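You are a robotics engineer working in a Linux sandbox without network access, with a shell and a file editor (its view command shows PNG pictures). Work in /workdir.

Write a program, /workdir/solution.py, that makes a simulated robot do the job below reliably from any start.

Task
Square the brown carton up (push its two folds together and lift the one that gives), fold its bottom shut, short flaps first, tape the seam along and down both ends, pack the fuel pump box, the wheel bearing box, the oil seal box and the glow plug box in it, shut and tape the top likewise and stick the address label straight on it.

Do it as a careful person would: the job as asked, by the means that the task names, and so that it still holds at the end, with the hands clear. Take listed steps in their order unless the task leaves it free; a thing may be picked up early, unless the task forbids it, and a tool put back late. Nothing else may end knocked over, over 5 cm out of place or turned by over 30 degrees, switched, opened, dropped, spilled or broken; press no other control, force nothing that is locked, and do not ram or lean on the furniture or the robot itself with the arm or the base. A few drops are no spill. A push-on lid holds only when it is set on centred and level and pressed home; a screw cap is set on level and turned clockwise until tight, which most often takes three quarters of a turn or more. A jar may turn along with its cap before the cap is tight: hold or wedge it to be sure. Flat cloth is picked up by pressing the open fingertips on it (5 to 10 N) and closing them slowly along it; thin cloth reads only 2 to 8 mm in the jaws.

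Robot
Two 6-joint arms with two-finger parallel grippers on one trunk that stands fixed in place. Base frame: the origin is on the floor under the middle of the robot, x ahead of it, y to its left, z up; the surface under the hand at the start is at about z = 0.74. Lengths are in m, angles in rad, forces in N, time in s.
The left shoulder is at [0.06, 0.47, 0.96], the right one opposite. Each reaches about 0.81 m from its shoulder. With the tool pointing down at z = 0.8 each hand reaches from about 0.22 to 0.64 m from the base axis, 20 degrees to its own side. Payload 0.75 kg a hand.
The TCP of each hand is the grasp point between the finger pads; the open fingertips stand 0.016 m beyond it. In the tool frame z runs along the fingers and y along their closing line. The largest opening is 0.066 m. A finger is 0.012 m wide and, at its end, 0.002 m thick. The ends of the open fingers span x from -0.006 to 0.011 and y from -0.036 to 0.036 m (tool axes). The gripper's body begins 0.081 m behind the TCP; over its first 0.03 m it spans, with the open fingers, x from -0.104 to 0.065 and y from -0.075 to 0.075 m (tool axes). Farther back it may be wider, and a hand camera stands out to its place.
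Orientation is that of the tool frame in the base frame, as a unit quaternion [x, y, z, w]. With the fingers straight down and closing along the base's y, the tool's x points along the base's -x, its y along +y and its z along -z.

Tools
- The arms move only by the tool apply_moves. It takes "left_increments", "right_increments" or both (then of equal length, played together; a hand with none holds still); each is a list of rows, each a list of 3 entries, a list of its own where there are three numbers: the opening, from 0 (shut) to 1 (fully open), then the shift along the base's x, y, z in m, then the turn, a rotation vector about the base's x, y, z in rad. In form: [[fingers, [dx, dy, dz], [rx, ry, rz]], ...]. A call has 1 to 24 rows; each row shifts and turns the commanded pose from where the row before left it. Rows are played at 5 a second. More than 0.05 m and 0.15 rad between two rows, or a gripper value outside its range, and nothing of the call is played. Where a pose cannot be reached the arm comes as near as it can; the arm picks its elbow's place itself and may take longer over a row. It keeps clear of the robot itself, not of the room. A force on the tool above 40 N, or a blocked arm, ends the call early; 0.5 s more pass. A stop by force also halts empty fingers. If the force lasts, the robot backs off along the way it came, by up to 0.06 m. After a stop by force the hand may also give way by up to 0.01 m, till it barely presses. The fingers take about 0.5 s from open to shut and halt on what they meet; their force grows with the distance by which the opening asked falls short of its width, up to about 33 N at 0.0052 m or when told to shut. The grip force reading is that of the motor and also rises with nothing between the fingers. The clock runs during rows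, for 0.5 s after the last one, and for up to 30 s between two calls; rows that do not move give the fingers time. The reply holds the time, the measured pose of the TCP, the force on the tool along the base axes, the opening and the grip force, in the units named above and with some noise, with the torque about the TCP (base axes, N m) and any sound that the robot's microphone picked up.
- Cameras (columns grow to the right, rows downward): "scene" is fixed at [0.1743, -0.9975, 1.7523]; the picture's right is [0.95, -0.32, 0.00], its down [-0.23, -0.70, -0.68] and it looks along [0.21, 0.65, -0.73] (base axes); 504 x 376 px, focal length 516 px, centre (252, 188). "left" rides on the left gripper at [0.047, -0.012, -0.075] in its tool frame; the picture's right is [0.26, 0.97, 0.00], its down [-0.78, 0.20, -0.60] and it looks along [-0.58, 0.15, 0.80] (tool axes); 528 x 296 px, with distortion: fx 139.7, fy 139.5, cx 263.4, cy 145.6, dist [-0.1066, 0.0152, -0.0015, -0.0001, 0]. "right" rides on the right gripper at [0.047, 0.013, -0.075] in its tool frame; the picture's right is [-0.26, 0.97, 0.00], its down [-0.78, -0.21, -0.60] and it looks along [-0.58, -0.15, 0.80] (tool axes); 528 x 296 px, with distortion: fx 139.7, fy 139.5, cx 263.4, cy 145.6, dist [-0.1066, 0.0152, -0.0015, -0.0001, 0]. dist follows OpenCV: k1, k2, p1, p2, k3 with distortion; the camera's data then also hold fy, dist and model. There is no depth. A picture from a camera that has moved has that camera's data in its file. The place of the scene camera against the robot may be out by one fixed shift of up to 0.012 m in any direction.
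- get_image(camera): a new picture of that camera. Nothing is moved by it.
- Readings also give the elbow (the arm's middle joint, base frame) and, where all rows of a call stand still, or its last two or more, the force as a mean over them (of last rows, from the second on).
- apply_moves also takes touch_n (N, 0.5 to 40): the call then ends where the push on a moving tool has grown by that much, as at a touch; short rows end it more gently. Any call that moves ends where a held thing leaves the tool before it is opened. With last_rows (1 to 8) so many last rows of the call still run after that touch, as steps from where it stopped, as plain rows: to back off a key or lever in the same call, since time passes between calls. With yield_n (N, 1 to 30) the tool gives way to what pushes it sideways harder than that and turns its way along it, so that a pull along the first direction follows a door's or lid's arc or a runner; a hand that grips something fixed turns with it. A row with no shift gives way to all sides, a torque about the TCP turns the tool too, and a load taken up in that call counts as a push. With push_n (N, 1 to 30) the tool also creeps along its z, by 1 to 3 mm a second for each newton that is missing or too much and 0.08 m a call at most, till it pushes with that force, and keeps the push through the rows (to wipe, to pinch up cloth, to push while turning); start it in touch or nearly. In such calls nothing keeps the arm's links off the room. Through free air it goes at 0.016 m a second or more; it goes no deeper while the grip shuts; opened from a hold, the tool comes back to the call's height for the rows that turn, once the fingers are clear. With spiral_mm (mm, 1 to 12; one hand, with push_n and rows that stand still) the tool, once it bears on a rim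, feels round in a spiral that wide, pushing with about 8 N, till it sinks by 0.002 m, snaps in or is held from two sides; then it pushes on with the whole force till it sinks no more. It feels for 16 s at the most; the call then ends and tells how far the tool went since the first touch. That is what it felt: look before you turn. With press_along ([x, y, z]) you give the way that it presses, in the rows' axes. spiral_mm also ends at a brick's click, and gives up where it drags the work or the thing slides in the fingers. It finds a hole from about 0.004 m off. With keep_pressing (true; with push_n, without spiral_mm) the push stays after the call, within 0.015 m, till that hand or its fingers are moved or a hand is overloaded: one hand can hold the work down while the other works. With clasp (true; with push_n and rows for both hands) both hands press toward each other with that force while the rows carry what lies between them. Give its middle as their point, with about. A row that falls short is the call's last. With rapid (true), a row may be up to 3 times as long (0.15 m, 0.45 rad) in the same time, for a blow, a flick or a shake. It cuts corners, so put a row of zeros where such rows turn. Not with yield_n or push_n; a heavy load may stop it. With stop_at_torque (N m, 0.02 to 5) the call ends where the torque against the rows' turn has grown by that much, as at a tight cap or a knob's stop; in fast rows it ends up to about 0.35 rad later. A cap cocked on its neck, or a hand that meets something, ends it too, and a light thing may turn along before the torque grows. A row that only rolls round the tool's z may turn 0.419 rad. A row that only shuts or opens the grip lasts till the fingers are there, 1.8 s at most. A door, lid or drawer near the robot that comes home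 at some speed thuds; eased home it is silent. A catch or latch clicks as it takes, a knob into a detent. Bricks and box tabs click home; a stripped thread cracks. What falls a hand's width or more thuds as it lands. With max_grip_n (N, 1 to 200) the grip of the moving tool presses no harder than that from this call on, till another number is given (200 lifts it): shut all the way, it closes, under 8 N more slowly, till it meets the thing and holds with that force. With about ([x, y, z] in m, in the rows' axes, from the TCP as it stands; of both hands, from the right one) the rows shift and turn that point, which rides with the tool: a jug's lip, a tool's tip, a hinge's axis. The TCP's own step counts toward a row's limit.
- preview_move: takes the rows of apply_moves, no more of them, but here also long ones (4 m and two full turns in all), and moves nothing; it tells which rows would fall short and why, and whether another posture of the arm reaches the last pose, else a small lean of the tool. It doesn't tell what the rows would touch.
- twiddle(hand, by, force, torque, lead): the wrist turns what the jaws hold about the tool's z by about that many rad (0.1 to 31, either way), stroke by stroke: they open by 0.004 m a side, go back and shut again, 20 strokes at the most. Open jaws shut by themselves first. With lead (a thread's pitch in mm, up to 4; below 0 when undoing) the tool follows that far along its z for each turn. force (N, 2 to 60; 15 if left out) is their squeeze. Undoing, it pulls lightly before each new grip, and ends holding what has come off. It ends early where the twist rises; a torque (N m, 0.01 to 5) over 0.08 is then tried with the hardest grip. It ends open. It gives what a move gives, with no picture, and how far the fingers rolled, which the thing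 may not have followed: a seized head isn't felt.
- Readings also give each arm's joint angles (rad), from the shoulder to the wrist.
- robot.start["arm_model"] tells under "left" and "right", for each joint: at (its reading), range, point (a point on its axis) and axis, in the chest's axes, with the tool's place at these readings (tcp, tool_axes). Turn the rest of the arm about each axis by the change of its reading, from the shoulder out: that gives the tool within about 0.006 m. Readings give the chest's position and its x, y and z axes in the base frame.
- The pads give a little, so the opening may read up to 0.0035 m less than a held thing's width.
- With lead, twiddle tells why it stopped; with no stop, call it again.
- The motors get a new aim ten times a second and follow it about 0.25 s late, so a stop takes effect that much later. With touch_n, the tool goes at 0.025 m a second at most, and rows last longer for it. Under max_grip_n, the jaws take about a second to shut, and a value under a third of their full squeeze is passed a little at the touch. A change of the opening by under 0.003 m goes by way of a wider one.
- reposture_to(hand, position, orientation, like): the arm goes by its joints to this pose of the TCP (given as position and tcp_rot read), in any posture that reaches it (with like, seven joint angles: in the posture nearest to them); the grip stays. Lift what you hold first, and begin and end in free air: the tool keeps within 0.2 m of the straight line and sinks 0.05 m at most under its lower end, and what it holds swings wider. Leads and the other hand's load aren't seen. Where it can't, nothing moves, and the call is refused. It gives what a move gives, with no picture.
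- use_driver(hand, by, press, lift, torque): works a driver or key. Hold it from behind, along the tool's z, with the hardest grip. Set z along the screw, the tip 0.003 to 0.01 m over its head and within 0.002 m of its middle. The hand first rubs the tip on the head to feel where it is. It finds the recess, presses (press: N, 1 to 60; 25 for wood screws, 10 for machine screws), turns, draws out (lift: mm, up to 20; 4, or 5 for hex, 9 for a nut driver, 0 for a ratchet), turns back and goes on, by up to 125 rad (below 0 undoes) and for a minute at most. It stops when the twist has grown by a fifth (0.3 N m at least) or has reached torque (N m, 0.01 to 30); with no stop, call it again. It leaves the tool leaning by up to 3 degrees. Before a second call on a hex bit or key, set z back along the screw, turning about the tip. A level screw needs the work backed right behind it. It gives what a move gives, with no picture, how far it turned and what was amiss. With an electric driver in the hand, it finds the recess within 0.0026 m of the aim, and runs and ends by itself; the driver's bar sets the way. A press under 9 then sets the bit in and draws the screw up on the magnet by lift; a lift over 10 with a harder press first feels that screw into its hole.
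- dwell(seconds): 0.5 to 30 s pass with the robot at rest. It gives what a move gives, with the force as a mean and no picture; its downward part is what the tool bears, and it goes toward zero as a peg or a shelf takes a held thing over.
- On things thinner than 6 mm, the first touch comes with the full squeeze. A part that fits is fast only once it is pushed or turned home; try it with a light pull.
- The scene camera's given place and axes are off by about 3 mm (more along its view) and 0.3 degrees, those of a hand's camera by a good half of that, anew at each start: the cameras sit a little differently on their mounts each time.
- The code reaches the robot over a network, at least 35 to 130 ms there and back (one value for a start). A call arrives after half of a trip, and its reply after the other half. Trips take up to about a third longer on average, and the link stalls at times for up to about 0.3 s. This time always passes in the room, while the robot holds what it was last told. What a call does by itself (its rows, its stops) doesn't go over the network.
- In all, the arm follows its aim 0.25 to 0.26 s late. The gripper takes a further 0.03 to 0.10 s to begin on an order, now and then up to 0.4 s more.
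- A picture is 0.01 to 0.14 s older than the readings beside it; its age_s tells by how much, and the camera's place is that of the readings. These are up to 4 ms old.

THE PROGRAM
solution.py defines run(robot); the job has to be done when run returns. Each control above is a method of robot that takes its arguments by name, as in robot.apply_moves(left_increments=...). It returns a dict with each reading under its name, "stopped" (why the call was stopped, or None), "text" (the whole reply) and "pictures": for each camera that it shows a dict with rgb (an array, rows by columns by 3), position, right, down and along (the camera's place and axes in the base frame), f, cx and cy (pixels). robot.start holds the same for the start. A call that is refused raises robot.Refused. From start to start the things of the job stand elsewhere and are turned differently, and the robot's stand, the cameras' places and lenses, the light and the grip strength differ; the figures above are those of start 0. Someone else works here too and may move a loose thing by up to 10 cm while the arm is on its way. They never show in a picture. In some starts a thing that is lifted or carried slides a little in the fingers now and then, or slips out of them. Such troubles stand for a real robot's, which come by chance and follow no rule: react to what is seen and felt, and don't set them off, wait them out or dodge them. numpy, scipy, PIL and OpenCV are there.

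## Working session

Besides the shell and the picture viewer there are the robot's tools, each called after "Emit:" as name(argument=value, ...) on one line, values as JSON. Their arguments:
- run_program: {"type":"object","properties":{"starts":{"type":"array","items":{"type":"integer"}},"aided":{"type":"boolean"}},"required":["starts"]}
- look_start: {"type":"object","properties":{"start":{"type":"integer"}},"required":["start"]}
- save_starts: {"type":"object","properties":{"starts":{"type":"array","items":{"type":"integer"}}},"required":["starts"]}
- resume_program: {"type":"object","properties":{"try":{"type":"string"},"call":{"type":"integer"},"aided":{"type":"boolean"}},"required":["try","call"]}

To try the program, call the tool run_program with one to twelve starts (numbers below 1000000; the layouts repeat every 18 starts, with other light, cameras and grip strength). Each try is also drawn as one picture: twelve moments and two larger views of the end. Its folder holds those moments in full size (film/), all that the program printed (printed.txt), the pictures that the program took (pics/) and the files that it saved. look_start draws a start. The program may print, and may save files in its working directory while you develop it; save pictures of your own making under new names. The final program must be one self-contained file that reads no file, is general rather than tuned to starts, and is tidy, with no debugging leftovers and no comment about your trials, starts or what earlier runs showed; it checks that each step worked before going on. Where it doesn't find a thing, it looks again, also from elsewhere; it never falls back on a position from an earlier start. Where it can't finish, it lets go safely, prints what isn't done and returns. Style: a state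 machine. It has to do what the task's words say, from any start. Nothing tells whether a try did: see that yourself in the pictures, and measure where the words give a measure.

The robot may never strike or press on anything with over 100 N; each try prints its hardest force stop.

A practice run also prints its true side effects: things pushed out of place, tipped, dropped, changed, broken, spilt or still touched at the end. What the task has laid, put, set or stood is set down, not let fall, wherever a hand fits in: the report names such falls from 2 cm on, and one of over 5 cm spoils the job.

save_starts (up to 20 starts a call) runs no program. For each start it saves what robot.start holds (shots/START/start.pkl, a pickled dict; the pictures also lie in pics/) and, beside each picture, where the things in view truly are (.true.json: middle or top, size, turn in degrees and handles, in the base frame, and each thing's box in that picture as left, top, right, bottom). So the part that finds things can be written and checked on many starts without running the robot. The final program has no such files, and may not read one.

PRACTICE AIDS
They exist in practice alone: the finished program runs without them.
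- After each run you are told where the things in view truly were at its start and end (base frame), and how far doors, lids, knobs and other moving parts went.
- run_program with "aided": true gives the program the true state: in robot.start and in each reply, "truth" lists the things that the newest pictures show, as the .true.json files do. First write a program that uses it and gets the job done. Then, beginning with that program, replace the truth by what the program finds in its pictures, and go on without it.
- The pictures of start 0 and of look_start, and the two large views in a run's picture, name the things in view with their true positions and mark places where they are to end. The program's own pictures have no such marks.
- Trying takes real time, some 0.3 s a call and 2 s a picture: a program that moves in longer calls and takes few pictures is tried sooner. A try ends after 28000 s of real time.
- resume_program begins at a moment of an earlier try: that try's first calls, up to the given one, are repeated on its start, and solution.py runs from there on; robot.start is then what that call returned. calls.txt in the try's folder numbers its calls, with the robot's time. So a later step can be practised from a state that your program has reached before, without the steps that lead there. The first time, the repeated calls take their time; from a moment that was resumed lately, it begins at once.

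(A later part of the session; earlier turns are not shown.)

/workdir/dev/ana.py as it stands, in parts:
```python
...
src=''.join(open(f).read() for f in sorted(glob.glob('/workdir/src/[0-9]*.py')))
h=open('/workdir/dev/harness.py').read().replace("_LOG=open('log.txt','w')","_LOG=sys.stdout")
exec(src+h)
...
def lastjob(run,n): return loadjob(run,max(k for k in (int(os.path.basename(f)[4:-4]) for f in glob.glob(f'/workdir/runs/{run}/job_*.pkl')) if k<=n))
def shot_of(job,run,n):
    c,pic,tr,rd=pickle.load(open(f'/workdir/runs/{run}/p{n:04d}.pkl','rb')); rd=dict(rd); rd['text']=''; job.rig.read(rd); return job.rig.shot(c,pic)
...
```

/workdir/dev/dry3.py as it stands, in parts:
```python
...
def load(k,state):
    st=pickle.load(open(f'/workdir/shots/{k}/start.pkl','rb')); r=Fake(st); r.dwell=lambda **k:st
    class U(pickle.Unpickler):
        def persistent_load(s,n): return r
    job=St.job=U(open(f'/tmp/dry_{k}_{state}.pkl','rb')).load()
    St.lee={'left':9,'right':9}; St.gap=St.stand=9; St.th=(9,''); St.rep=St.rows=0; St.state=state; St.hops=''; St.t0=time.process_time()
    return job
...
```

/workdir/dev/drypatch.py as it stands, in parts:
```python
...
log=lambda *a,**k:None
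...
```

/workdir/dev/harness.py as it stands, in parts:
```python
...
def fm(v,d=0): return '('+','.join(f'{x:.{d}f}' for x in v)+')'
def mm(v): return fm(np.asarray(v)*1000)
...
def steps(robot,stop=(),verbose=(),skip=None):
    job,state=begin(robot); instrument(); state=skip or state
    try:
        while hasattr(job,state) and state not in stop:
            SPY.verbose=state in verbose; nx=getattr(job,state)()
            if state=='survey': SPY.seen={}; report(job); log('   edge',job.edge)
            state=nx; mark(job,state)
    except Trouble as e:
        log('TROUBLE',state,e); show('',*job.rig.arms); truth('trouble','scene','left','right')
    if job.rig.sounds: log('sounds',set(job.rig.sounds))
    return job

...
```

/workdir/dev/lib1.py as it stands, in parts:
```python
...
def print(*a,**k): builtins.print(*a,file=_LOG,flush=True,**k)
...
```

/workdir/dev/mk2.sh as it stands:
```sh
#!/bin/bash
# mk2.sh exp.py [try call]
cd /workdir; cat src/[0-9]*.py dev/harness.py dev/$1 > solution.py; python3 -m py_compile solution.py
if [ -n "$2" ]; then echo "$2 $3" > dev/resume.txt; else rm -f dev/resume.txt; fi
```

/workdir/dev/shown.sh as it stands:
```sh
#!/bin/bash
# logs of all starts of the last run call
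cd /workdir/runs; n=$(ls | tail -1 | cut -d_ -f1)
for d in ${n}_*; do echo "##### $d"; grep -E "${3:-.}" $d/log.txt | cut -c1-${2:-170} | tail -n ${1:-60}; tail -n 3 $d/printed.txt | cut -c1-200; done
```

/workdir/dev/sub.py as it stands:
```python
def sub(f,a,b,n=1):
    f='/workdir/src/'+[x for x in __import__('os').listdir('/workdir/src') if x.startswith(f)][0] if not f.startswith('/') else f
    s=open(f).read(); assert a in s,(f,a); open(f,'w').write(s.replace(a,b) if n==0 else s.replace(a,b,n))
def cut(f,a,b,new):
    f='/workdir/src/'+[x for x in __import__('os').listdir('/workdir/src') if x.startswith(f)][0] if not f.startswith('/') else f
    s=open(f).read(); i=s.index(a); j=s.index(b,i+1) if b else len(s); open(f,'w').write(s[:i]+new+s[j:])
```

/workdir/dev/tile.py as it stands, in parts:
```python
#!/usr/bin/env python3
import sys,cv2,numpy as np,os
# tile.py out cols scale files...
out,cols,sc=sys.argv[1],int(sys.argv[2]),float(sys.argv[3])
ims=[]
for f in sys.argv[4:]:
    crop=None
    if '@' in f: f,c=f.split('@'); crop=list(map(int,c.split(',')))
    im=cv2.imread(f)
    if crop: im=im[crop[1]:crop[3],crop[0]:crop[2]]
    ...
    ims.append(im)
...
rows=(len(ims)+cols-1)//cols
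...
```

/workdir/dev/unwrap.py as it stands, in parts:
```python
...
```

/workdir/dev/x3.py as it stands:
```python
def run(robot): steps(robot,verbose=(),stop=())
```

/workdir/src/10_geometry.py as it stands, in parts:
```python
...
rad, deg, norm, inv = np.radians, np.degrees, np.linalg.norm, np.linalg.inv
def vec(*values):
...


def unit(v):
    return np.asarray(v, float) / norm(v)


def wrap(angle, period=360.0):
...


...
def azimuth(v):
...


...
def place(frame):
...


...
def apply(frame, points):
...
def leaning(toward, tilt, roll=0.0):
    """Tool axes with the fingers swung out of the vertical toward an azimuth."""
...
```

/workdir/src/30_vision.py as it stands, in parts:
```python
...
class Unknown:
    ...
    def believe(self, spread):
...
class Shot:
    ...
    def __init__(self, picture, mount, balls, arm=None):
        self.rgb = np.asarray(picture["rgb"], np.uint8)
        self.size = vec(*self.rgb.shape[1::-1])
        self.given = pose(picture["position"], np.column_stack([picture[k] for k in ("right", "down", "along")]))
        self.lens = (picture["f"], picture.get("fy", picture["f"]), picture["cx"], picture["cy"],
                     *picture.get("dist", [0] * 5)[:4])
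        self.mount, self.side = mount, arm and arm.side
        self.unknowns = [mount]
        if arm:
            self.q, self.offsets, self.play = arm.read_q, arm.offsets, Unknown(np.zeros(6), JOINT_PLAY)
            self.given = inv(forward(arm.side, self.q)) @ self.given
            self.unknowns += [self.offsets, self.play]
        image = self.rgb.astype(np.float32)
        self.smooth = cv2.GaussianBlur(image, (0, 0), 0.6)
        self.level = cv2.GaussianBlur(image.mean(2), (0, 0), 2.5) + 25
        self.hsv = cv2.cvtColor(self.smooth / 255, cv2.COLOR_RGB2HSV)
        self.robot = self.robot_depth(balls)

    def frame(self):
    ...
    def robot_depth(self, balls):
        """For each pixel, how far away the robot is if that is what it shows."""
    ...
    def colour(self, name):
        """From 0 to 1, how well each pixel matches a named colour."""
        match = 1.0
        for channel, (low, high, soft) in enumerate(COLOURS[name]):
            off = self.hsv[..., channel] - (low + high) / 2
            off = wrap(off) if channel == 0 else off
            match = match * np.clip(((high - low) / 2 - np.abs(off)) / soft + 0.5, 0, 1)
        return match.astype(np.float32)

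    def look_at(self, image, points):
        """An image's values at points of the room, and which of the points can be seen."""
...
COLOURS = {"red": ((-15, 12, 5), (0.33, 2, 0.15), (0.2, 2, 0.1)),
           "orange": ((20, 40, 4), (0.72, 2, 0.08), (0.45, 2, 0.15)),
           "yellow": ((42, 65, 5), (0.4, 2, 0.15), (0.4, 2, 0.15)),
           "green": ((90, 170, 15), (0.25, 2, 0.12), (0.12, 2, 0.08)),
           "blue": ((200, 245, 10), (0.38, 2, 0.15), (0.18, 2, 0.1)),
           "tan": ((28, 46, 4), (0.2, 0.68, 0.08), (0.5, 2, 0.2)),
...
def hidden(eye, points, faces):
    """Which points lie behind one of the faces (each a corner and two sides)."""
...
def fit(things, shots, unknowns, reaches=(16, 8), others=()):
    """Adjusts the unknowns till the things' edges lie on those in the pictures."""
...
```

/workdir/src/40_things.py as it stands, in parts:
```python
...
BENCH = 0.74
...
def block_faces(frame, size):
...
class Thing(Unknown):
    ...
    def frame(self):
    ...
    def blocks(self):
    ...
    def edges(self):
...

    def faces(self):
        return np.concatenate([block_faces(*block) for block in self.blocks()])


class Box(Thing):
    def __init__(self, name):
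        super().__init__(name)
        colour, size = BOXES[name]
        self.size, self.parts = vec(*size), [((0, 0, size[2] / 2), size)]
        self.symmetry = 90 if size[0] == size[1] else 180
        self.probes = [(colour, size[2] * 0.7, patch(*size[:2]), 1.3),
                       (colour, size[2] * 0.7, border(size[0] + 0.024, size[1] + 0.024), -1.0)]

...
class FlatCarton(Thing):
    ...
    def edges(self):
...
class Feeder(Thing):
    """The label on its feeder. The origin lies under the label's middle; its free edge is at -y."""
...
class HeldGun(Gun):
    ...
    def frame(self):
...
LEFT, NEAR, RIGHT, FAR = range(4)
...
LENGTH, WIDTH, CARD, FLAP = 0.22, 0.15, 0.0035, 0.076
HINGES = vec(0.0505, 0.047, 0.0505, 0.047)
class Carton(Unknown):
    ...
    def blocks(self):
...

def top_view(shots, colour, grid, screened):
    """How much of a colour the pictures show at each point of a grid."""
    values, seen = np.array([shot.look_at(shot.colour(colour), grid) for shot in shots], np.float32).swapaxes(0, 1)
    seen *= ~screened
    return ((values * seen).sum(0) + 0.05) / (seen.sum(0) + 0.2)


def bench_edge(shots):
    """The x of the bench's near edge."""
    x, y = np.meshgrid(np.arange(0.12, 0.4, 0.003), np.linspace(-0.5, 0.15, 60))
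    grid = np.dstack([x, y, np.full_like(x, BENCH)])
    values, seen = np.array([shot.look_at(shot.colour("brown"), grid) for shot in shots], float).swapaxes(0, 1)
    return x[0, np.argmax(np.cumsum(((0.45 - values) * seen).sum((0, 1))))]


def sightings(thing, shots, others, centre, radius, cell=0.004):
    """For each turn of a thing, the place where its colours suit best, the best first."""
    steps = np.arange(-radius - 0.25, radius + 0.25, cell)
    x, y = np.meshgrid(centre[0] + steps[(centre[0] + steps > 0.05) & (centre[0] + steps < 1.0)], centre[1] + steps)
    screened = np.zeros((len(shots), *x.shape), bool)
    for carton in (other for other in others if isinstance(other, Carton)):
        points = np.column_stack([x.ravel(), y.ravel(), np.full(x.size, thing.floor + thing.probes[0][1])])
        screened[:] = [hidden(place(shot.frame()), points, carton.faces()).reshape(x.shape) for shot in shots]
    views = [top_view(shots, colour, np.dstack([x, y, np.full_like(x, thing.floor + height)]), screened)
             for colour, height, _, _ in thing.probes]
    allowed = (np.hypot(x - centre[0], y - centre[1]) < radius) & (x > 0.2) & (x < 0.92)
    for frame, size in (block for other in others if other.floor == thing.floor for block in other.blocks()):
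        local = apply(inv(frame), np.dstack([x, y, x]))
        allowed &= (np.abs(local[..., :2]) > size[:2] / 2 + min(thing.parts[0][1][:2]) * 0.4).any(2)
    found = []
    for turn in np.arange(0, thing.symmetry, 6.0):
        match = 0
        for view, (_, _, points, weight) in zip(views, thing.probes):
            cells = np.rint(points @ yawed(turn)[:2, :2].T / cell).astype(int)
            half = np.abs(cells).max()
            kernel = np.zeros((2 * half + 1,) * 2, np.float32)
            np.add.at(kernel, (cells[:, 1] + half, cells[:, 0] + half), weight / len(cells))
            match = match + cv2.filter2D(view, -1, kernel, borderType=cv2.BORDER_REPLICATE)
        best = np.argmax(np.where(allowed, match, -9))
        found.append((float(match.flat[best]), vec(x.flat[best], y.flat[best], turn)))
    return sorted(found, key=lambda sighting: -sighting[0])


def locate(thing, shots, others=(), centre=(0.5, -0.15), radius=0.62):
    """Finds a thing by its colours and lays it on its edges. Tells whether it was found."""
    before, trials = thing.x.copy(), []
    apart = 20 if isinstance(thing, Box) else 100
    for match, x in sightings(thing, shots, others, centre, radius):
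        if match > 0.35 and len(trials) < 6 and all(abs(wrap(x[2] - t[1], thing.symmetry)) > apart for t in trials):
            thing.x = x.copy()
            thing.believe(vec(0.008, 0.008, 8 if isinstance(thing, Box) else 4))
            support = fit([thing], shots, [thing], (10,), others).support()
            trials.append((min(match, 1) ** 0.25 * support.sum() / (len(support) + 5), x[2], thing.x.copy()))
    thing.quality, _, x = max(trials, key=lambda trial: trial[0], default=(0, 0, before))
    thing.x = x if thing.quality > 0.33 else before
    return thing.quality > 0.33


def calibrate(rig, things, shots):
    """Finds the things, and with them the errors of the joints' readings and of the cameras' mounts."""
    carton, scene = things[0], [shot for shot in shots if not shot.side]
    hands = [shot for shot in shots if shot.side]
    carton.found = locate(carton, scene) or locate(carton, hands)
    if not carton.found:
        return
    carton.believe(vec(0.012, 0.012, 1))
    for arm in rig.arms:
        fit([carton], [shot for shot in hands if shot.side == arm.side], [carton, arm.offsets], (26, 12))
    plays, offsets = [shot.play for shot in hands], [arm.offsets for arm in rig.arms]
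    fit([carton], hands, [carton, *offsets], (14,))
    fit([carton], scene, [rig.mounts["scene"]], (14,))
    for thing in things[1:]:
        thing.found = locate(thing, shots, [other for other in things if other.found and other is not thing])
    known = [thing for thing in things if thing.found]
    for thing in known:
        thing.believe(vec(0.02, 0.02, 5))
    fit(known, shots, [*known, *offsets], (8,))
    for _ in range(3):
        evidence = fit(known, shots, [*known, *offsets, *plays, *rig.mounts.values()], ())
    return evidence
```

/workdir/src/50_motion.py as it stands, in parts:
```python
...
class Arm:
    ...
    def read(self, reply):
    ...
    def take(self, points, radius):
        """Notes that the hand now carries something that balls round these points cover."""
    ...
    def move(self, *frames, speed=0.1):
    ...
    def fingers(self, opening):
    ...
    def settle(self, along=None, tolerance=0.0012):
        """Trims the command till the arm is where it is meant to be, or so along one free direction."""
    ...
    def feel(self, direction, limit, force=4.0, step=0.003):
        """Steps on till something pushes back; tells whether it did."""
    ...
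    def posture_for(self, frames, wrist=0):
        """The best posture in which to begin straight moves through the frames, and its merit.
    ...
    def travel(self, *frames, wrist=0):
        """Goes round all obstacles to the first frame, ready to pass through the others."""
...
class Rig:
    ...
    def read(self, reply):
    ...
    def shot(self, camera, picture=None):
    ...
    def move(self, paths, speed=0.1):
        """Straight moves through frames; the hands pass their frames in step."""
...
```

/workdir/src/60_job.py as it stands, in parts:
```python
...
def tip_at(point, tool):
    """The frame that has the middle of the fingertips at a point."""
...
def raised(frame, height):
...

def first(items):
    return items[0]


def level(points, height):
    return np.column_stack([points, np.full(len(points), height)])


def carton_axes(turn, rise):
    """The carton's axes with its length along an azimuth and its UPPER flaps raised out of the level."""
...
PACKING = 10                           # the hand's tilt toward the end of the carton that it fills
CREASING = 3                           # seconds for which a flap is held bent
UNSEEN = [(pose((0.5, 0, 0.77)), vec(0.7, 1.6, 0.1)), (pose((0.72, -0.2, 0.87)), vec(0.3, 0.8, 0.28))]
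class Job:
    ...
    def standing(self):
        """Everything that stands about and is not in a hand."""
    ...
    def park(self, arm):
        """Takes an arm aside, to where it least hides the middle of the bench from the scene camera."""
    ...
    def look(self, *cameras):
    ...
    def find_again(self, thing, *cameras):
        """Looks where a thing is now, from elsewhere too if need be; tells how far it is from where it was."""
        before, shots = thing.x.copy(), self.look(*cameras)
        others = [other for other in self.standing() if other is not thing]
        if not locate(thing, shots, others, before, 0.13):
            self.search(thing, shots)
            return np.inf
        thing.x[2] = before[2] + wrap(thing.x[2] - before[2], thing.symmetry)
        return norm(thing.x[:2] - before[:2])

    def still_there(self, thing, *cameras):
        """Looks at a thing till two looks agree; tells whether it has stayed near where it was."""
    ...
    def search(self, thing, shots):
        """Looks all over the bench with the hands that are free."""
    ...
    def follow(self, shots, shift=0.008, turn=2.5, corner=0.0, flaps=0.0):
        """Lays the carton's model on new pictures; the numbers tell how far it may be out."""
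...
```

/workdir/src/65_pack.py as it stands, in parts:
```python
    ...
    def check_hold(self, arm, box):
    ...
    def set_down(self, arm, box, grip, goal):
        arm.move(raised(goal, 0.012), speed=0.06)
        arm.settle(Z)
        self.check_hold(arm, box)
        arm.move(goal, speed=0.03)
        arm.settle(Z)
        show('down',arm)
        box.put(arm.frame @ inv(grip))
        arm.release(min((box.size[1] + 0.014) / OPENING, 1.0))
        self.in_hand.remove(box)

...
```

```bash
cd /workdir; python3 - <<'E'
exec(open('/workdir/dev/sub.py').read())
sub('30','''           "yellow": ((42, 65, 5), (0.4, 2, 0.15), (0.4, 2, 0.15)),
           "green": ((90, 170, 15), (0.25, 2, 0.12), (0.12, 2, 0.08)),
           "blue": ((200, 245, 10), (0.38, 2, 0.15), (0.18, 2, 0.1)),''','''           "yellow": ((38, 68, 4), (0.45, 2, 0.15), (0.35, 2, 0.15)),
           "green": ((80, 175, 15), (0.17, 2, 0.1), (0.15, 2, 0.08)),
           "blue": ((200, 255, 10), (0.25, 2, 0.15), (0.22, 2, 0.1)),''')
cut('40','def locate','def calibrate','''def locate(thing, shots, others=(), centre=(0.5, -0.15), radius=0.62):
    """Finds a thing by its colours and lays it on its edges. Tells whether it was found."""
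    before, small, trials = thing.x.copy(), isinstance(thing, Box), []
    starts = [(before, 0.4)] * thing.found
    for match, x in sightings(thing, shots, others, centre, radius):
        if match > 0.25 and len(starts) < 6 and all(abs(wrap(x[2] - other[2], thing.symmetry)) > (20 if small else 100)
                                                    for other, _ in starts[thing.found:]):
            starts.append((x, 1.0))
    for x, doubt in starts:
        thing.x = x.copy()
        thing.believe(vec(0.01, 0.01, 8 if small else 4) * doubt)
        support = fit([thing], shots, [thing], (16, 8) if small else (10,), others).support()
        trials.append((thing.likeness(shots, others) ** 0.25 * support.sum() / (len(support) + 5), thing.x.copy()))
    thing.quality, x = max(trials, key=first, default=(0, before))
    thing.x = x if thing.quality > 0.33 else before
    return thing.quality > 0.33


''')
sub('40','''    def faces(self):
        return np.concatenate([block_faces(*block) for block in self.blocks()])

''','''    def faces(self):
        return np.concatenate([block_faces(*block) for block in self.blocks()])

    def likeness(self, shots, others):
        """From 0 to 1, how well the colours suit its present place."""
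        match = 0
        for colour, height, points, weight in self.probes:
            points = apply(self.frame(), level(points, height))[None]
            match += weight * top_view(shots, colour, points, screened(shots, points, others)).mean()
        return np.clip(match, 0, 1)

''')
cut('40','def top_view','def bench_edge','''def screened(shots, grid, things):
    """For each picture, the points of a grid that the carton hides."""
    faces = [thing.faces() for thing in things if isinstance(thing, Carton)]
    return np.array([hidden(place(shot.frame()), grid.reshape(-1, 3), faces[0]).reshape(grid.shape[:-1]) if faces
                     else np.zeros(grid.shape[:-1], bool) for shot in shots])


def top_view(shots, colour, grid, unseen):
    """How much of a colour the pictures show at each point of a grid."""
    values, seen = np.array([shot.look_at(shot.colour(colour), grid) for shot in shots], np.float32).swapaxes(0, 1)
    seen *= ~unseen
    return ((values * seen).sum(0) + 0.05) / (seen.sum(0) + 0.2)


''')
cut('40','    screened = np.zeros((len(shots), *x.shape), bool)','             for colour, height, _, _ in thing.probes]','''    unseen = screened(shots, np.dstack([x, y, np.full_like(x, thing.floor + thing.probes[0][1])]), others)
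    views = [top_view(shots, colour, np.dstack([x, y, np.full_like(x, thing.floor + height)]), unseen)
''')
sub('60','''def first(items):
    return items[0]


def level(points, height):
    return np.column_stack([points, np.full(len(points), height)])


''','')
sub('10','''def unit(v):''','''def first(items):
    return items[0]


def level(points, height):
    return np.column_stack([points, np.full(len(points), height)])


def unit(v):''')
sub('30','''        match = 1.0
        for channel, (low, high, soft) in enumerate(COLOURS[name]):
            off = self.hsv[..., channel] - (low + high) / 2
            off = wrap(off) if channel == 0 else off
            match = match * np.clip(((high - low) / 2 - np.abs(off)) / soft + 0.5, 0, 1)
        return match.astype(np.float32)
''','''        if name not in self.matches:
            match = 1.0
            for channel, (low, high, soft) in enumerate(COLOURS[name]):
                off = self.hsv[..., channel] - (low + high) / 2
                off = wrap(off) if channel == 0 else off
                match = match * np.clip(((high - low) / 2 - np.abs(off)) / soft + 0.5, 0, 1)
            self.matches[name] = match.astype(np.float32)
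        return self.matches[name]
''')
sub('30','''        self.robot = self.robot_depth(balls)
''','''        self.robot, self.matches = self.robot_depth(balls), {}
''')
sub('40','''    thing.quality, x = max(trials, key=first, default=(0, before))
    thing.x = x if thing.quality > 0.33 else before
''','''    thing.quality, x = max(trials, key=first, default=(0, before))
    thing.x = x if thing.quality > 0.33 else before
''')
E
cat > dev/vbox.py <<'E'
# box localisation on the hand pictures of a run: with a right prior, and with a wrong one
exec(open('/workdir/dev/ana.py').read())
run=sys.argv[1]; lo,hi=int(sys.argv[2]),int(sys.argv[3])
for f in sorted(glob.glob(f'/workdir/runs/{run}/p[0-9]*.pkl')):
    n=int(os.path.basename(f)[1:5])
    if not lo<=n<=hi: continue
    c,pic,tr,rd=pickle.load(open(f,'rb'))
    if c=='scene' or not tr: continue
    job=lastjob(run,max(n,428)); sh=shot_of(job,run,n); out=''
    for t in tr:
        box=next((b for b in job.boxes if b.name==t['name']),None)
        if not box or t['centre'][2]>0.765 or norm(np.array(t['centre'])-place(sh.frame()))>0.27 or box in job.packed: continue
        x=vec(*t['centre'][:2],t['yaw']); box.floor=BENCH; oth=[o for o in job.standing() if o is not box and not isinstance(o,Box)]
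        out+=' | '+box.name.split()[1][:4]
        for off in (vec(0.003,-0.003,2),vec(0.05,0.04,40)):
            box.x=x+off; ok=locate(box,[sh],oth,box.x.copy(),0.13); e=box.x-x
            out+=' %.2f%s'%(box.quality,('' if norm(e[:2])<0.007 and abs(wrap(e[2],box.symmetry))<4 else '!!(%.0f,%.0f,%.0f)'%(*e[:2]*1000,wrap(e[2],box.symmetry))) if ok else '--')
    if out: print(n,c[0],out,flush=True)
E
time python3 dev/vbox.py 078_start4 424 625
```

```text
Traceback (most recent call last):
  File "/workdir/dev/vbox.py", line 16, in <module>
    box.x=x+off; ok=locate(box,[sh],oth,box.x.copy(),0.13); e=box.x-x
                    ~~~~~~^^^^^^^^^^^^^^^^^^^^^^^^^^^^^^^^
  File "<string>", line 762, in locate
TypeError: can't multiply sequence by non-int of type 'numpy.bool'

real	0m0.361s
user	0m0.534s
sys	0m0.027s
```

```bash
cd /workdir; python3 - <<'E'
exec(open('/workdir/dev/sub.py').read())
sub('40','''    before, small, trials = thing.x.copy(), isinstance(thing, Box), []
    starts = [(before, 0.4)] * thing.found
''','''    before, small, starts, trials = thing.x.copy(), isinstance(thing, Box), [], []
''')
sub('40','''        if match > 0.25 and len(starts) < 6 and all(abs(wrap(x[2] - other[2], thing.symmetry)) > (20 if small else 100)
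                                                    for other, _ in starts[thing.found:]):
            starts.append((x, 1.0))
    for x, doubt in starts:
''','''        apart = all(abs(wrap(x[2] - other[2], thing.symmetry)) > (20 if small else 100) for other, _ in starts)
        if match > 0.25 and apart and len(starts) < 5:
            starts.append((x, 1.0))
    for x, doubt in starts + ([(before, 0.4)] if thing.found else []):
''')
sub('60','''        if not locate(thing, shots, others, before, 0.13):
            self.search(thing, shots)
''','''        if not locate(thing, shots, others, before, 0.13):
            self.search(thing, shots)
''')
E
sed -i 's/for k in (int(os.path.basename(f)\[4:-4\]) for f in glob.glob(f.\/workdir\/runs\/{run}\/job_\*.pkl.)) if k<=n))/&/' dev/ana.py
python3 - <<'E'
s=open('/workdir/dev/harness.py').read()
s=s.replace("        while hasattr(job,state) and state not in stop:\n","        n=0\n        while hasattr(job,state) and state not in stop and (n:=n+1)<45:\n")
open('/workdir/dev/harness.py','w').write(s)
E
time python3 dev/vbox.py 078_start4 424 625
```

```text
424 r  | pump 0.60!!(-2,34,0) 0.60!!(-2,34,-0)
425 r  | pump 0.58!!(-2,17,0) 0.58!!(-2,17,0)
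426 r  | pump 0.55 0.55
427 r  | pump 0.55 0.55
428 r  | pump 0.56 0.55
431 r  | pump 0.57 0.57
432 r  | pump 0.59 0.59
435 r  | pump 0.61 0.61
465 r  | bear 0.59 0.59 | seal 0.64 0.64 | plug 0.64 0.64
466 r  | bear 0.59 0.58 | seal 0.64 0.64 | plug 0.64 0.64
471 r  | bear 0.49 0.49 | seal 0.64 0.64 | plug 0.62 0.62
472 r  | bear 0.49 0.49 | seal 0.61 0.62 | plug 0.61 0.61
477 r  | bear 0.60 0.59 | seal 0.65 0.65 | plug 0.65 0.65
481 r  | bear 0.59 0.59 | seal 0.61 0.61 | plug 0.65 0.65
515 r  | seal 0.64 0.64 | plug 0.00-- 0.07--
516 r  | seal 0.64 0.64 | plug 0.00-- 0.07--
522 r  | seal 0.64 0.64 | plug 0.00-- 0.08--
535 r  | seal 0.65 0.65 | plug 0.39 0.39!!(4,-1,-9)
540 r  | seal 0.60 0.60 | plug 0.66 0.66
541 r  | seal 0.60 0.60 | plug 0.67 0.66
547 r  | seal 0.56 0.56 | plug 0.67 0.67
578 l  | plug 0.59 0.59
582 l  | plug 0.63 0.63
598 l  | plug 0.70 0.70
602 r  | plug 0.66 0.66
603 r  | plug 0.66 0.66
604 r  | plug 0.65 0.65
605 r  | plug 0.65 0.65
611 r  | plug 0.56 0.55
619 r  | plug 0.65 0.65
625 r  | plug 0.53 0.41!!(-12,-8,0)
real	0m21.515s
user	0m32.574s
sys	0m0.373s
```

```bash
cd /workdir; python3 - <<'E'
exec(open('/workdir/dev/sub.py').read())
sub('65','''        arm.move(raised(goal, 0.012), speed=0.06)
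        arm.settle(Z)
        self.check_hold(arm, box)
        arm.move(goal, speed=0.03)
        arm.settle(Z)
''','''        arm.move(raised(goal, 0.008), speed=0.06)
        arm.settle(Z, 0.002)
        self.check_hold(arm, box)
        arm.feel(-Z, 0.016, force=3)
''')
E
dev/mk2.sh x3.py 078_start4 598
```

```text
(no output)
```

Emit:
resume_program(try="078_start4", call=598, aided=true)

```text
start 4: the program ran to its end; ended at 1126 s after 215 calls; force stops 0; side effects: none; picture: runs/079_start4/film.png
truly, at the start (base frame, m): brown carton middle [0.475, -0.177, 0.742], turned -90.0 degrees; fuel pump box middle [0.499, 0.108, 0.76], turned -65.0 degrees; brown carton inside top [0.43, -0.177, 0.818], turned -90.0 degrees; wheel bearing box middle [0.361, -0.005, 0.752], turned 19.0 degrees; oil seal box middle [0.504, -0.023, 0.756], turned 6.0 degrees; glow plug box middle [0.37, 0.138, 0.754], turned -94.0 degrees; address label middle [0.61, 0.083, 0.815], turned -90.0 degrees; brown carton left bottom flap middle [0.39, -0.142, 0.748], turned to 0.0 degrees (shut 90.0, open 0.0); brown carton front bottom flap middle [0.386, -0.177, 0.742], turned to 0.0 degrees (shut 90.0, open 0.0); brown carton back bottom flap middle [0.386, -0.327, 0.751], turned to 0.0 degrees (shut 90.0, open 0.0); brown carton left wall middle [0.475, -0.142, 0.748], turned to 2.0 degrees (shut 90.0, open 0.0); brown carton back wall middle [0.475, -0.327, 0.751], turned to 178.0 degrees (shut 90.0, open 0.0); brown carton left top flap middle [0.56, -0.142, 0.748], turned to 0.0 degrees (shut 90.0, open 0.0); brown carton front top flap middle [0.564, -0.177, 0.742], turned to 0.0 degrees (shut 90.0, open 0.0); brown carton back top flap middle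 [0.564, -0.327, 0.751], turned to 0.0 degrees (shut 90.0, open 0.0)
truly, at the end (base frame, m): brown carton middle [0.45, -0.146, 0.792], turned -31.0 degrees; address label middle [0.61, 0.083, 0.815], turned -90.0 degrees; brown carton left top flap middle [0.351, -0.174, 0.839], turned to 89.7 degrees (shut 90.0, open 0.0); brown carton left wall middle [0.317, -0.156, 0.792], turned to 87.4 degrees (shut 90.0, open 0.0); brown carton front top flap middle [0.431, -0.178, 0.843], turned to 90.0 degrees (shut 90.0, open 0.0); brown carton back top flap middle [0.397, -0.248, 0.843], turned to 90.1 degrees (shut 90.0, open 0.0); brown carton back wall middle [0.377, -0.281, 0.792], turned to 92.6 degrees (shut 90.0, open 0.0); brown carton front bottom flap middle [0.431, -0.178, 0.742], turned to 90.0 degrees (shut 90.0, open 0.0); brown carton right top flap middle [0.476, -0.252, 0.839], turned to 89.7 degrees (shut 90.0, open 0.0); label feeder middle [0.636, 0.083, 0.777], turned -90.0 degrees
truly, parts that move: brown carton left bottom flap turns from 90 (shut) to 0 (open) degrees: 0 at the start, 0 to 89.7 on the way, 89.7 at the end; brown carton front bottom flap turns from 90 (shut) to 0 (open) degrees: 0 at the start, 0 to 90 on the way, 90 at the end; brown carton back bottom flap turns from 90 (shut) to 0 (open) degrees: 0 at the start, 0 to 90 on the way, 90 at the end; brown carton left wall turns from 90 (shut) to 0 (open) degrees: 2 at the start, 2 to 87.5 on the way, 87.4 at the end; brown carton back wall turns from 90 (shut) to 0 (open) degrees: 178 at the start, 92.5 to 178 on the way, 92.6 at the end; brown carton left top flap turns from 90 (shut) to 0 (open) degrees: 0 at the start, -0.1 to 110.8 on the way, 89.7 at the end; brown carton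 front top flap turns from 90 (shut) to 0 (open) degrees: 0 at the start, -13.9 to 90.3 on the way, 90 at the end; brown carton back top flap turns from 90 (shut) to 0 (open) degrees: 0 at the start, -23.8 to 90.3 on the way, 90.1 at the end
```

```bash
cd /workdir; dev/shown.sh 70 200
```

```text
##### 079_start4
   hop glow plug box right tilt10 False
  again #602 glow plug box moved 3 q0.66 at(355,39)29 err(-1,-3,0)
  again #603 glow plug box moved 0 q0.66 at(355,40)29 err(-1,-2,0)
  again #609 glow plug box moved 0 q0.54 at(355,40)29 err(-1,-2,0)
  follow #623 o(410,-212,793) az148 w(-0.00,-0.00,1.00) th93 U(-12,-0,-24,0) L(90,0,90,90) | q0.49 e(-4,-3,-1) r(-0,0,-0) th+0 U(2,1,1,1)
down #633 r (450,-239,809) e(3,1,3) r(1,-0,0) F(-0,0,4) w27.0 lee0.71
  follow #638 o(410,-212,793) az148 w(-0.00,-0.00,1.00) th93 U(-12,-0,-24,0) L(90,0,90,90) | q0.53 e(-4,-3,-1) r(-0,0,0) th+0 U(2,0,0,1)
   packed glow plug box (-3,-3,0) 0.5482992 (-53,1,-12)
=== pack at call 638 t=881 cpu=3
=== fold_short at call 638 t=881 cpu=3
  follow #650 o(411,-212,793) az148 w(-0.00,-0.00,1.00) th93 U(-12,-0,-24,66) L(90,0,90,90) | q0.57 e(-2,-3,-0) r(-0,0,1) th-0 U(1,0,0,1)
  follow #663 o(411,-212,792) az148 w(0.00,0.00,1.00) th93 U(-12,65,-24,66) L(90,90,90,90) | q0.60 e(-2,-2,0) r(0,-0,1) th-0 U(1,0,0,0)
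=== fold_long at call 663 t=921 cpu=4
  follow #684 o(413,-214,792) az148 w(-0.00,0.00,1.00) th93 U(90,90,-24,90) L(90,90,90,90) | q0.61 e(-1,-3,-0) r(0,0,0) th-1 U(-1,0,1,0)
=== shut at call 684 t=949 cpu=4
  follow #704 o(413,-214,792) az149 w(-0.00,-0.00,1.00) th92 U(90,90,90,90) L(90,90,90,90) | q0.46 e(-3,-3,0) r(-0,0,0) th-1 U(-2,0,0,-5)
=== take_gun at call 704 t=978 cpu=5
  again #708 tape gun moved 0 q0.63 at(518,-594)11 err(-3,-0,1)
  follow_gun #719 x(-2,0,-3)(1,41,1) truth-est centre(-2,-1,1) handle(-2,-1,3) tilt1 roller in carton(-430,208,49) o(414,-214,792)
=== tape at call 719 t=996 cpu=6
  follow_gun #725 x(1,-1,-3)(0,41,1) truth-est centre(-2,-2,-1) handle(-2,1,-1) tilt91 roller in carton(-162,-3,-40) o(413,-215,792)
   GUN on wall #737  carton(-127,-6,-60) o(413,-215,792) T0.81 w22.0 10 {'rip', 'snap'}
      NOTE #738 heard: snap, rip
   GUN on top #752  carton(-86,-10,11) o(413,-215,792) T-0.50 w21.6 14 {'rip', 'snap'}
   GUN half #755  carton(14,-12,11) o(413,-215,792) T0.08 w21.6 17 {'rip', 'snap'}
   GUN end #770  carton(93,-11,12) o(413,-215,792) T0.70 w21.8 19 {'rip', 'snap'}
   GUN past #774  carton(145,-8,-11) o(413,-215,792) T-0.32 w21.6 20 {'rip', 'snap'}
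   GUN near wall #782  carton(119,-10,-29) o(413,-215,792) T-0.94 w22.6 22 {'rip', 'snap'}
      NOTE #783 heard: rip, snap, rip
   GUN down #785  carton(118,-6,-86) o(413,-215,792) T-1.02 w22.8 24 {'rip', 'snap'}
   GUN cut #788  carton(133,-8,-68) o(414,-215,792) T-0.87 w23.0 24 {'rip', 'snap'}
      NOTE #791 heard: snap
=== put_gun_back at call 796 t=1083 cpu=8
  again #805 tape gun moved 2 q0.63 at(520,-593)11 err(-3,1,1)
=== check_tape at call 805 t=1101 cpu=9
  follow #813 o(414,-213,792) az149 w(-0.00,0.00,1.00) th93 U(90,90,90,90) L(90,90,90,90) | q0.40 e(-3,-2,0) r(0,0,0) th-0 U(-12,0,-5,-8)
   tape #################################################################
=== take_label at call 813 t=1126 cpu=10
sounds {'rip', 'snap'}
```

```bash
cd /workdir; ls runs/079_start4/p08*.pkl | tr '\n' ' '; python3 dev/unwrap.py 079_start4 809 812
```

```text
runs/079_start4/p0804.pkl runs/079_start4/p0805.pkl runs/079_start4/p0809.pkl runs/079_start4/p0812.pkl runs/079_start4/p0813.pkl 
```

View /workdir/v/a.png

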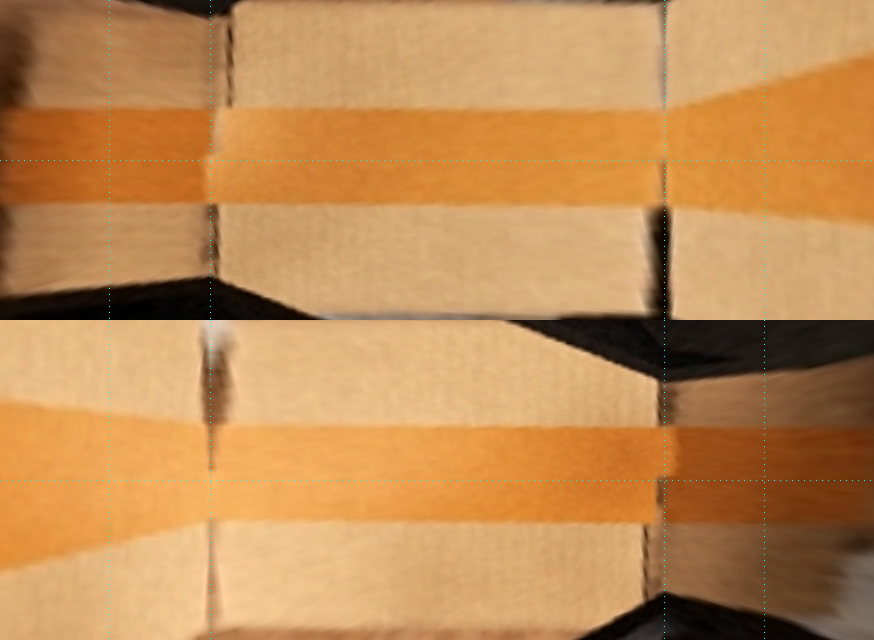

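```bash
cd /workdir; cat > src/66_label.py <<'E'
    # -------- labelling

    def take_label(self):
        """Pinches the label's free edge and peels it off the feeder."""
        feeder, arm = self.feeder, self.left

        def pinch(depth, height=0.0, tilt=60):
            edge = apply(feeder.frame(), (0, depth - feeder.LABEL[1] / 2, feeder.HEIGHT + height))
            return tip_at(edge, leaning(feeder.x[2] + 90, tilt, roll))

        roll = 90
        self.park(self.right)
        arm.grip = 0.45
        arm.travel(pinch(-0.03, 0.05), pinch(-0.02), pinch(PINCH), pinch(PINCH, 0.1))
        if not self.still_there(feeder, "left", "scene"):
            return "take_label"
        arm.move(pinch(-0.02))
        arm.settle()
        labellog(self,'before')
        arm.move(pinch(PINCH), speed=0.04)
        arm.settle()
        arm.fingers(0.0)
        labellog(self,'pinched')
        arm.move(pinch(PINCH, 0.03), pinch(PINCH - 0.01, 0.11), speed=0.04)
        arm.take(apply(arm.frame, [(x, 0, z) for x in (-0.02, 0.02) for z in (0.04, 0.075, 0.11)]), 0.03)
        labellog(self,'peeled')
        return "lay_label"

    def lay_label(self):
        """Lets the label's free end down on the carton first and lays it from there."""
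        carton, left, right = self.carton, self.left, self.right
        course = carton.frame()[:3, 0]

        def top(along, height, aside=0.0):
            return apply(carton.frame(), (along, LABEL_PLACE[1] + aside, HINGES[LEFT] + CARD / 2 + height))

        def laying(along, height, tilt=55):
            end = LABEL_PLACE[0] + Feeder.LABEL[1] / 2 - PINCH
            return tip_at(top(end + along, height), leaning(azimuth(-course), tilt, 90))

        def finger(along, height=0.0, aside=0.0):
            return tip_at(top(LABEL_PLACE[0] + along, height, aside), leaning(azimuth(course), 20, 180))

        left.travel(laying(-0.03, 0.11), laying(0, 0.005))
        right.grip = 0.5
        right.travel(finger(-0.11, 0.08), finger(-0.02))
        self.follow(self.look("right", "scene"), shift=0.005, turn=2, corner=0.5)
        left.settle()
        labellog(self,'above')
        for along, height in ((-0.028, 0.085), (-0.025, 0.07), (-0.016, 0.055), (-0.008, 0.04), (-0.003, 0.025), (-0.001, 0.012), (0, 0.005)):
            left.move(laying(along, height), speed=0.04)
            left.settle()
            labellog(self,f'{height}')
        return "rub_label"

E
python3 - <<'E'
exec(open('/workdir/dev/sub.py').read())
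sub('60','CREASING = 3 ','''PINCH = 0.012                          # how far the fingertips reach over the label's edge
LABEL_PLACE = (-0.01, -0.028)          # the label's middle on the carton's top
CREASING = 3 ''')
E
cat >> dev/harness.py <<'E'
def labellog(job,tag):
    SPY.seen={}; job.look('right','scene'); t=SPY.seen.get('address label'); a=job.left
    log('   LABEL',tag,f'#{SPY.n}',t and f"in tool{mm(apply(inv(a.frame),t['centre']))} in carton{mm(apply(inv(job.carton.frame()),t['centre']))} yaw{t['yaw']} tilt{t.get('tilt')} size{mm(t['size'])}",'w%.1f'%(a.width*1000),'F'+fm(a.force)); SPY.seen={}
E
sed -i 's/^gunlog=/labellog=gunlog=/' dev/drypatch.py
dev/mk2.sh x3.py 079_start4 813; python3 dev/dry2.py -v 4 | tail -4
```

```text
   put_gun_back: lee 1.00 0.45 arms 285 stand 43 leaf 120 rep 0 rows 61
   check_tape: lee 1.00 0.49 arms 308 stand 85 tape 49 rep 0 rows 66
   take_label: lee 0.36 0.74 arms 282 stand 85 addr -3 rep 0 rows 50
   !! lay_label: the left arm does not reach [ 0.41 -0.19  0.96] line 1929
```

Emit:
resume_program(try="079_start4", call=813, aided=true)

```text
start 4: the program ran to its end; ended at 1147 s after 23 calls; force stops 0; side effects: sp label is still touched; picture: runs/080_start4/film.png
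truly, at the start (base frame, m): brown carton middle [0.475, -0.177, 0.742], turned -90.0 degrees; fuel pump box middle [0.499, 0.108, 0.76], turned -65.0 degrees; brown carton inside top [0.43, -0.177, 0.818], turned -90.0 degrees; wheel bearing box middle [0.361, -0.005, 0.752], turned 19.0 degrees; oil seal box middle [0.504, -0.023, 0.756], turned 6.0 degrees; glow plug box middle [0.37, 0.138, 0.754], turned -94.0 degrees; address label middle [0.61, 0.083, 0.815], turned -90.0 degrees; brown carton left bottom flap middle [0.39, -0.142, 0.748], turned to 0.0 degrees (shut 90.0, open 0.0); brown carton front bottom flap middle [0.386, -0.177, 0.742], turned to 0.0 degrees (shut 90.0, open 0.0); brown carton back bottom flap middle [0.386, -0.327, 0.751], turned to 0.0 degrees (shut 90.0, open 0.0); brown carton left wall middle [0.475, -0.142, 0.748], turned to 2.0 degrees (shut 90.0, open 0.0); brown carton back wall middle [0.475, -0.327, 0.751], turned to 178.0 degrees (shut 90.0, open 0.0); brown carton left top flap middle [0.56, -0.142, 0.748], turned to 0.0 degrees (shut 90.0, open 0.0); brown carton front top flap middle [0.564, -0.177, 0.742], turned to 0.0 degrees (shut 90.0, open 0.0); brown carton back top flap middle [0.564, -0.327, 0.751], turned to 0.0 degrees (shut 90.0, open 0.0)
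truly, at the end (base frame, m): brown carton middle [0.45, -0.146, 0.792], turned -31.0 degrees; address label middle [0.589, 0.084, 0.895], turned -89.0 degrees; label feeder middle [0.636, 0.083, 0.777], turned -90.0 degrees; brown carton right top flap middle [0.476, -0.252, 0.839], turned to 89.7 degrees (shut 90.0, open 0.0); brown carton back top flap middle [0.397, -0.248, 0.843], turned to 90.1 degrees (shut 90.0, open 0.0); brown carton front top flap middle [0.431, -0.178, 0.843], turned to 90.0 degrees (shut 90.0, open 0.0); brown carton back wall middle [0.377, -0.281, 0.792], turned to 92.6 degrees (shut 90.0, open 0.0); brown carton left top flap middle [0.351, -0.174, 0.839], turned to 89.7 degrees (shut 90.0, open 0.0); brown carton front bottom flap middle [0.431, -0.178, 0.742], turned to 90.0 degrees (shut 90.0, open 0.0); brown carton left wall middle [0.317, -0.156, 0.792], turned to 87.4 degrees (shut 90.0, open 0.0); red tape gun middle [0.523, -0.594, 0.769], turned 10.0 degrees
truly, parts that move: brown carton left bottom flap turns from 90 (shut) to 0 (open) degrees: 0 at the start, 0 to 89.7 on the way, 89.7 at the end; brown carton front bottom flap turns from 90 (shut) to 0 (open) degrees: 0 at the start, 0 to 90 on the way, 90 at the end; brown carton back bottom flap turns from 90 (shut) to 0 (open) degrees: 0 at the start, 0 to 90 on the way, 90 at the end; brown carton left wall turns from 90 (shut) to 0 (open) degrees: 2 at the start, 2 to 87.5 on the way, 87.4 at the end; brown carton back wall turns from 90 (shut) to 0 (open) degrees: 178 at the start, 92.5 to 178 on the way, 92.6 at the end; brown carton left top flap turns from 90 (shut) to 0 (open) degrees: 0 at the start, -0.1 to 110.8 on the way, 89.7 at the end; brown carton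 front top flap turns from 90 (shut) to 0 (open) degrees: 0 at the start, -13.9 to 90.3 on the way, 90 at the end; brown carton back top flap turns from 90 (shut) to 0 (open) degrees: 0 at the start, -23.8 to 90.3 on the way, 90.1 at the end
```

```bash
cd /workdir; dev/shown.sh 70 200
```

```text
##### 080_start4
  again #817 address label moved 3 q0.66 at(607,85)270 err(-3,2,0)
  again #819 address label moved 1 q0.66 at(606,85)270 err(-4,2,0)
   LABEL before #822 in tool(-2,41,87) in carton(-21,-358,23) yaw-90.0 tilt0 size(76,114,0) w30.0 F(-2,2,2)
   LABEL pinched #830 in tool(-3,21,60) in carton(-23,-359,32) yaw-90.0 tilt0 size(76,114,0) w0.0 F(0,-0,3)
   LABEL peeled #833 in tool(-2,-5,63) in carton(-2,-348,103) yaw-89.0 tilt43 size(76,114,0) w0.0 F(-0,-0,-2)
=== lay_label at call 833 t=1146 cpu=1
TROUBLE lay_label the left arm does not reach [ 0.41 -0.18  0.96]
 #833 l (537,85,931) e(0,0,-2) r(0,0,-0) F(-0,-0,-2) w0.0 lee0.60
 #833 r (449,-348,1086) e(-1,2,6) r(-0,-0,-0) F(1,0,-0) w65.6 lee0.72
   TRUTH trouble #836 o(414,-213,792) az-31 w(0.00,-0.00,-1.00) th87 U(90,0,0,0) L(90,90,90,90)
sounds {'rip', 'snap'}
```

```bash
cd /workdir; python3 - <<'E'
exec(open('/workdir/dev/sub.py').read())
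cut('66','    def lay_label',None,'''    def on_label(self, along, height=0.0, aside=0.0):
        """A point given from where the label's middle is to lie."""
        return apply(self.carton.frame(), self.address + vec(along, aside, HINGES[LEFT] + CARD / 2 + height))

    def lay_label(self):
        """Lets the label's free end down on the carton first and lays it from there."""
        carton, left, right = self.carton, self.left, self.right

        def laying(*way):
            tool = leaning(azimuth(-carton.frame()[:3, 0]), 62, 90)
            return [tip_at(self.on_label(Feeder.LABEL[1] / 2 - PINCH + along, height), tool) for along, height in way]

        def finger(along, height=0.0, aside=0.0):
            return tip_at(self.on_label(along, height, aside), leaning(azimuth(carton.frame()[:3, 0]), 20, 180))

        way = (-0.022, 0.09), (-0.022, 0.07), (-0.016, 0.055), (-0.008, 0.04), (-0.003, 0.025), (-0.001, 0.012), (0, 0.005)
        for along in np.arange(0, 0.04, 0.005):
            self.address = vec(along, -0.028, 0)
            if left.posture_for(laying(*way))[1] > 1.1:
                break
        left.travel(*laying(*way))
        right.grip = 0.5
        right.travel(finger(-0.11, 0.08), finger(-0.02))
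        self.follow(self.look("right", "scene"), shift=0.005, turn=2, corner=0.5)
        for frame in laying(*way):
            left.move(frame, speed=0.04)
            left.settle()
            labellog(self,'laying')
        return "rub_label"

''')
sub('60','''LABEL_PLACE = (-0.01, -0.028)          # the label's middle on the carton's top
''','')
E
dev/mk2.sh x3.py 080_start4 833; python3 dev/dry2.py -v 4 | tail -1
```

```text
   lay_label: lee 0.15 0.40 arms 30 stand 72 addr 36 rep 0 rows 40
```

Emit:
resume_program(try="080_start4", call=833, aided=true)

```text
start 4: the program ran to its end; ended at 1185 s after 49 calls; force stops 0; side effects: sp label is still touched; picture: runs/081_start4/film.png
truly, at the start (base frame, m): brown carton middle [0.475, -0.177, 0.742], turned -90.0 degrees; fuel pump box middle [0.499, 0.108, 0.76], turned -65.0 degrees; brown carton inside top [0.43, -0.177, 0.818], turned -90.0 degrees; wheel bearing box middle [0.361, -0.005, 0.752], turned 19.0 degrees; oil seal box middle [0.504, -0.023, 0.756], turned 6.0 degrees; glow plug box middle [0.37, 0.138, 0.754], turned -94.0 degrees; address label middle [0.61, 0.083, 0.815], turned -90.0 degrees; brown carton left bottom flap middle [0.39, -0.142, 0.748], turned to 0.0 degrees (shut 90.0, open 0.0); brown carton front bottom flap middle [0.386, -0.177, 0.742], turned to 0.0 degrees (shut 90.0, open 0.0); brown carton back bottom flap middle [0.386, -0.327, 0.751], turned to 0.0 degrees (shut 90.0, open 0.0); brown carton left wall middle [0.475, -0.142, 0.748], turned to 2.0 degrees (shut 90.0, open 0.0); brown carton back wall middle [0.475, -0.327, 0.751], turned to 178.0 degrees (shut 90.0, open 0.0); brown carton left top flap middle [0.56, -0.142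, 0.748], turned to 0.0 degrees (shut 90.0, open 0.0); brown carton front top flap middle [0.564, -0.177, 0.742], turned to 0.0 degrees (shut 90.0, open 0.0); brown carton back top flap middle [0.564, -0.327, 0.751], turned to 0.0 degrees (shut 90.0, open 0.0)
truly, at the end (base frame, m): brown carton middle [0.449, -0.147, 0.792], turned -31.0 degrees; address label middle [0.429, -0.191, 0.852], turned -120.0 degrees; brown carton left top flap middle [0.35, -0.176, 0.839], turned to 89.7 degrees (shut 90.0, open 0.0); brown carton front top flap middle [0.429, -0.18, 0.843], turned to 90.0 degrees (shut 90.0, open 0.0); brown carton left wall middle [0.316, -0.158, 0.792], turned to 87.4 degrees (shut 90.0, open 0.0); brown carton back top flap middle [0.395, -0.25, 0.843], turned to 89.9 degrees (shut 90.0, open 0.0); brown carton right top flap middle [0.475, -0.254, 0.839], turned to 89.7 degrees (shut 90.0, open 0.0); brown carton back wall middle [0.376, -0.282, 0.792], turned to 92.6 degrees (shut 90.0, open 0.0); leaflet middle [0.849, -0.252, 0.873], turned -90.0 degrees; label feeder middle [0.636, 0.083, 0.777], turned -90.0 degrees; red tape gun middle [0.523, -0.594, 0.769], turned 10.0 degrees
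truly, parts that move: brown carton left bottom flap turns from 90 (shut) to 0 (open) degrees: 0 at the start, 0 to 0 on the way, 0 at the end; brown carton front bottom flap turns from 90 (shut) to 0 (open) degrees: 0 at the start, 0 to 0 on the way, 0 at the end; brown carton back bottom flap turns from 90 (shut) to 0 (open) degrees: 0 at the start, 0 to 0 on the way, 0 at the end; brown carton left wall turns from 90 (shut) to 0 (open) degrees: 2 at the start, 2 to 87.4 on the way, 87.4 at the end; brown carton back wall turns from 90 (shut) to 0 (open) degrees: 178 at the start, 92.6 to 178 on the way, 92.6 at the end; brown carton left top flap turns from 90 (shut) to 0 (open) degrees: 0 at the start, 0 to 89.7 on the way, 89.7 at the end; brown carton front top flap turns from 90 (shut) to 0 (open) degrees: 0 at the start, 0 to 90 on the way, 90 at the end; brown carton back top flap turns from 90 (shut) to 0 (open) degrees: 0 at the start, 0 to 90.1 on the way, 89.9 at the end
```

```bash
cd /workdir; dev/shown.sh 70 200; python3 dev/tile.py a 3 0.85 $(ls runs/081_start4/pics/*right.png | tail -7) $(ls runs/081_start4/pics/*scene.png | tail -1)@150,100,400,250
```

```text
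##### 081_start4
  follow #837 o(414,-213,792) az149 w(0.00,0.00,1.00) th93 U(90,90,90,90) L(0,0,0,0) | q0.42 e(-1,-2,0) r(0,-0,0) th-0 U(-12,0,-5,-8)
   LABEL laying #844 in tool(1,-6,60) in carton(-15,-29,120) yaw-120.0 tilt41 size(76,114,0) w0.0 F(1,0,-1)
   LABEL laying #851 in tool(1,-6,60) in carton(-13,-30,94) yaw-120.0 tilt41 size(76,114,0) w0.0 F(-1,3,0)
   LABEL laying #854 in tool(-0,-3,60) in carton(-9,-28,84) yaw-120.0 tilt36 size(76,114,0) w0.0 F(2,-7,-1)
   LABEL laying #861 in tool(1,7,61) in carton(-7,-31,77) yaw-120.0 tilt26 size(76,114,0) w0.0 F(0,-1,2)
   LABEL laying #868 in tool(1,15,60) in carton(-4,-29,69) yaw-120.0 tilt16 size(76,114,0) w0.0 F(2,-7,-2)
   LABEL laying #875 in tool(0,20,57) in carton(-4,-28,63) yaw-120.0 tilt4 size(76,114,0) w0.0 F(2,-5,-2)
   LABEL laying #882 in tool(1,22,57) in carton(-2,-29,60) yaw-120.0 tilt0 size(76,114,0) w0.8 F(3,0,8)
=== rub_label at call 882 t=1184 cpu=1
sounds {'snap', 'rip'}
```

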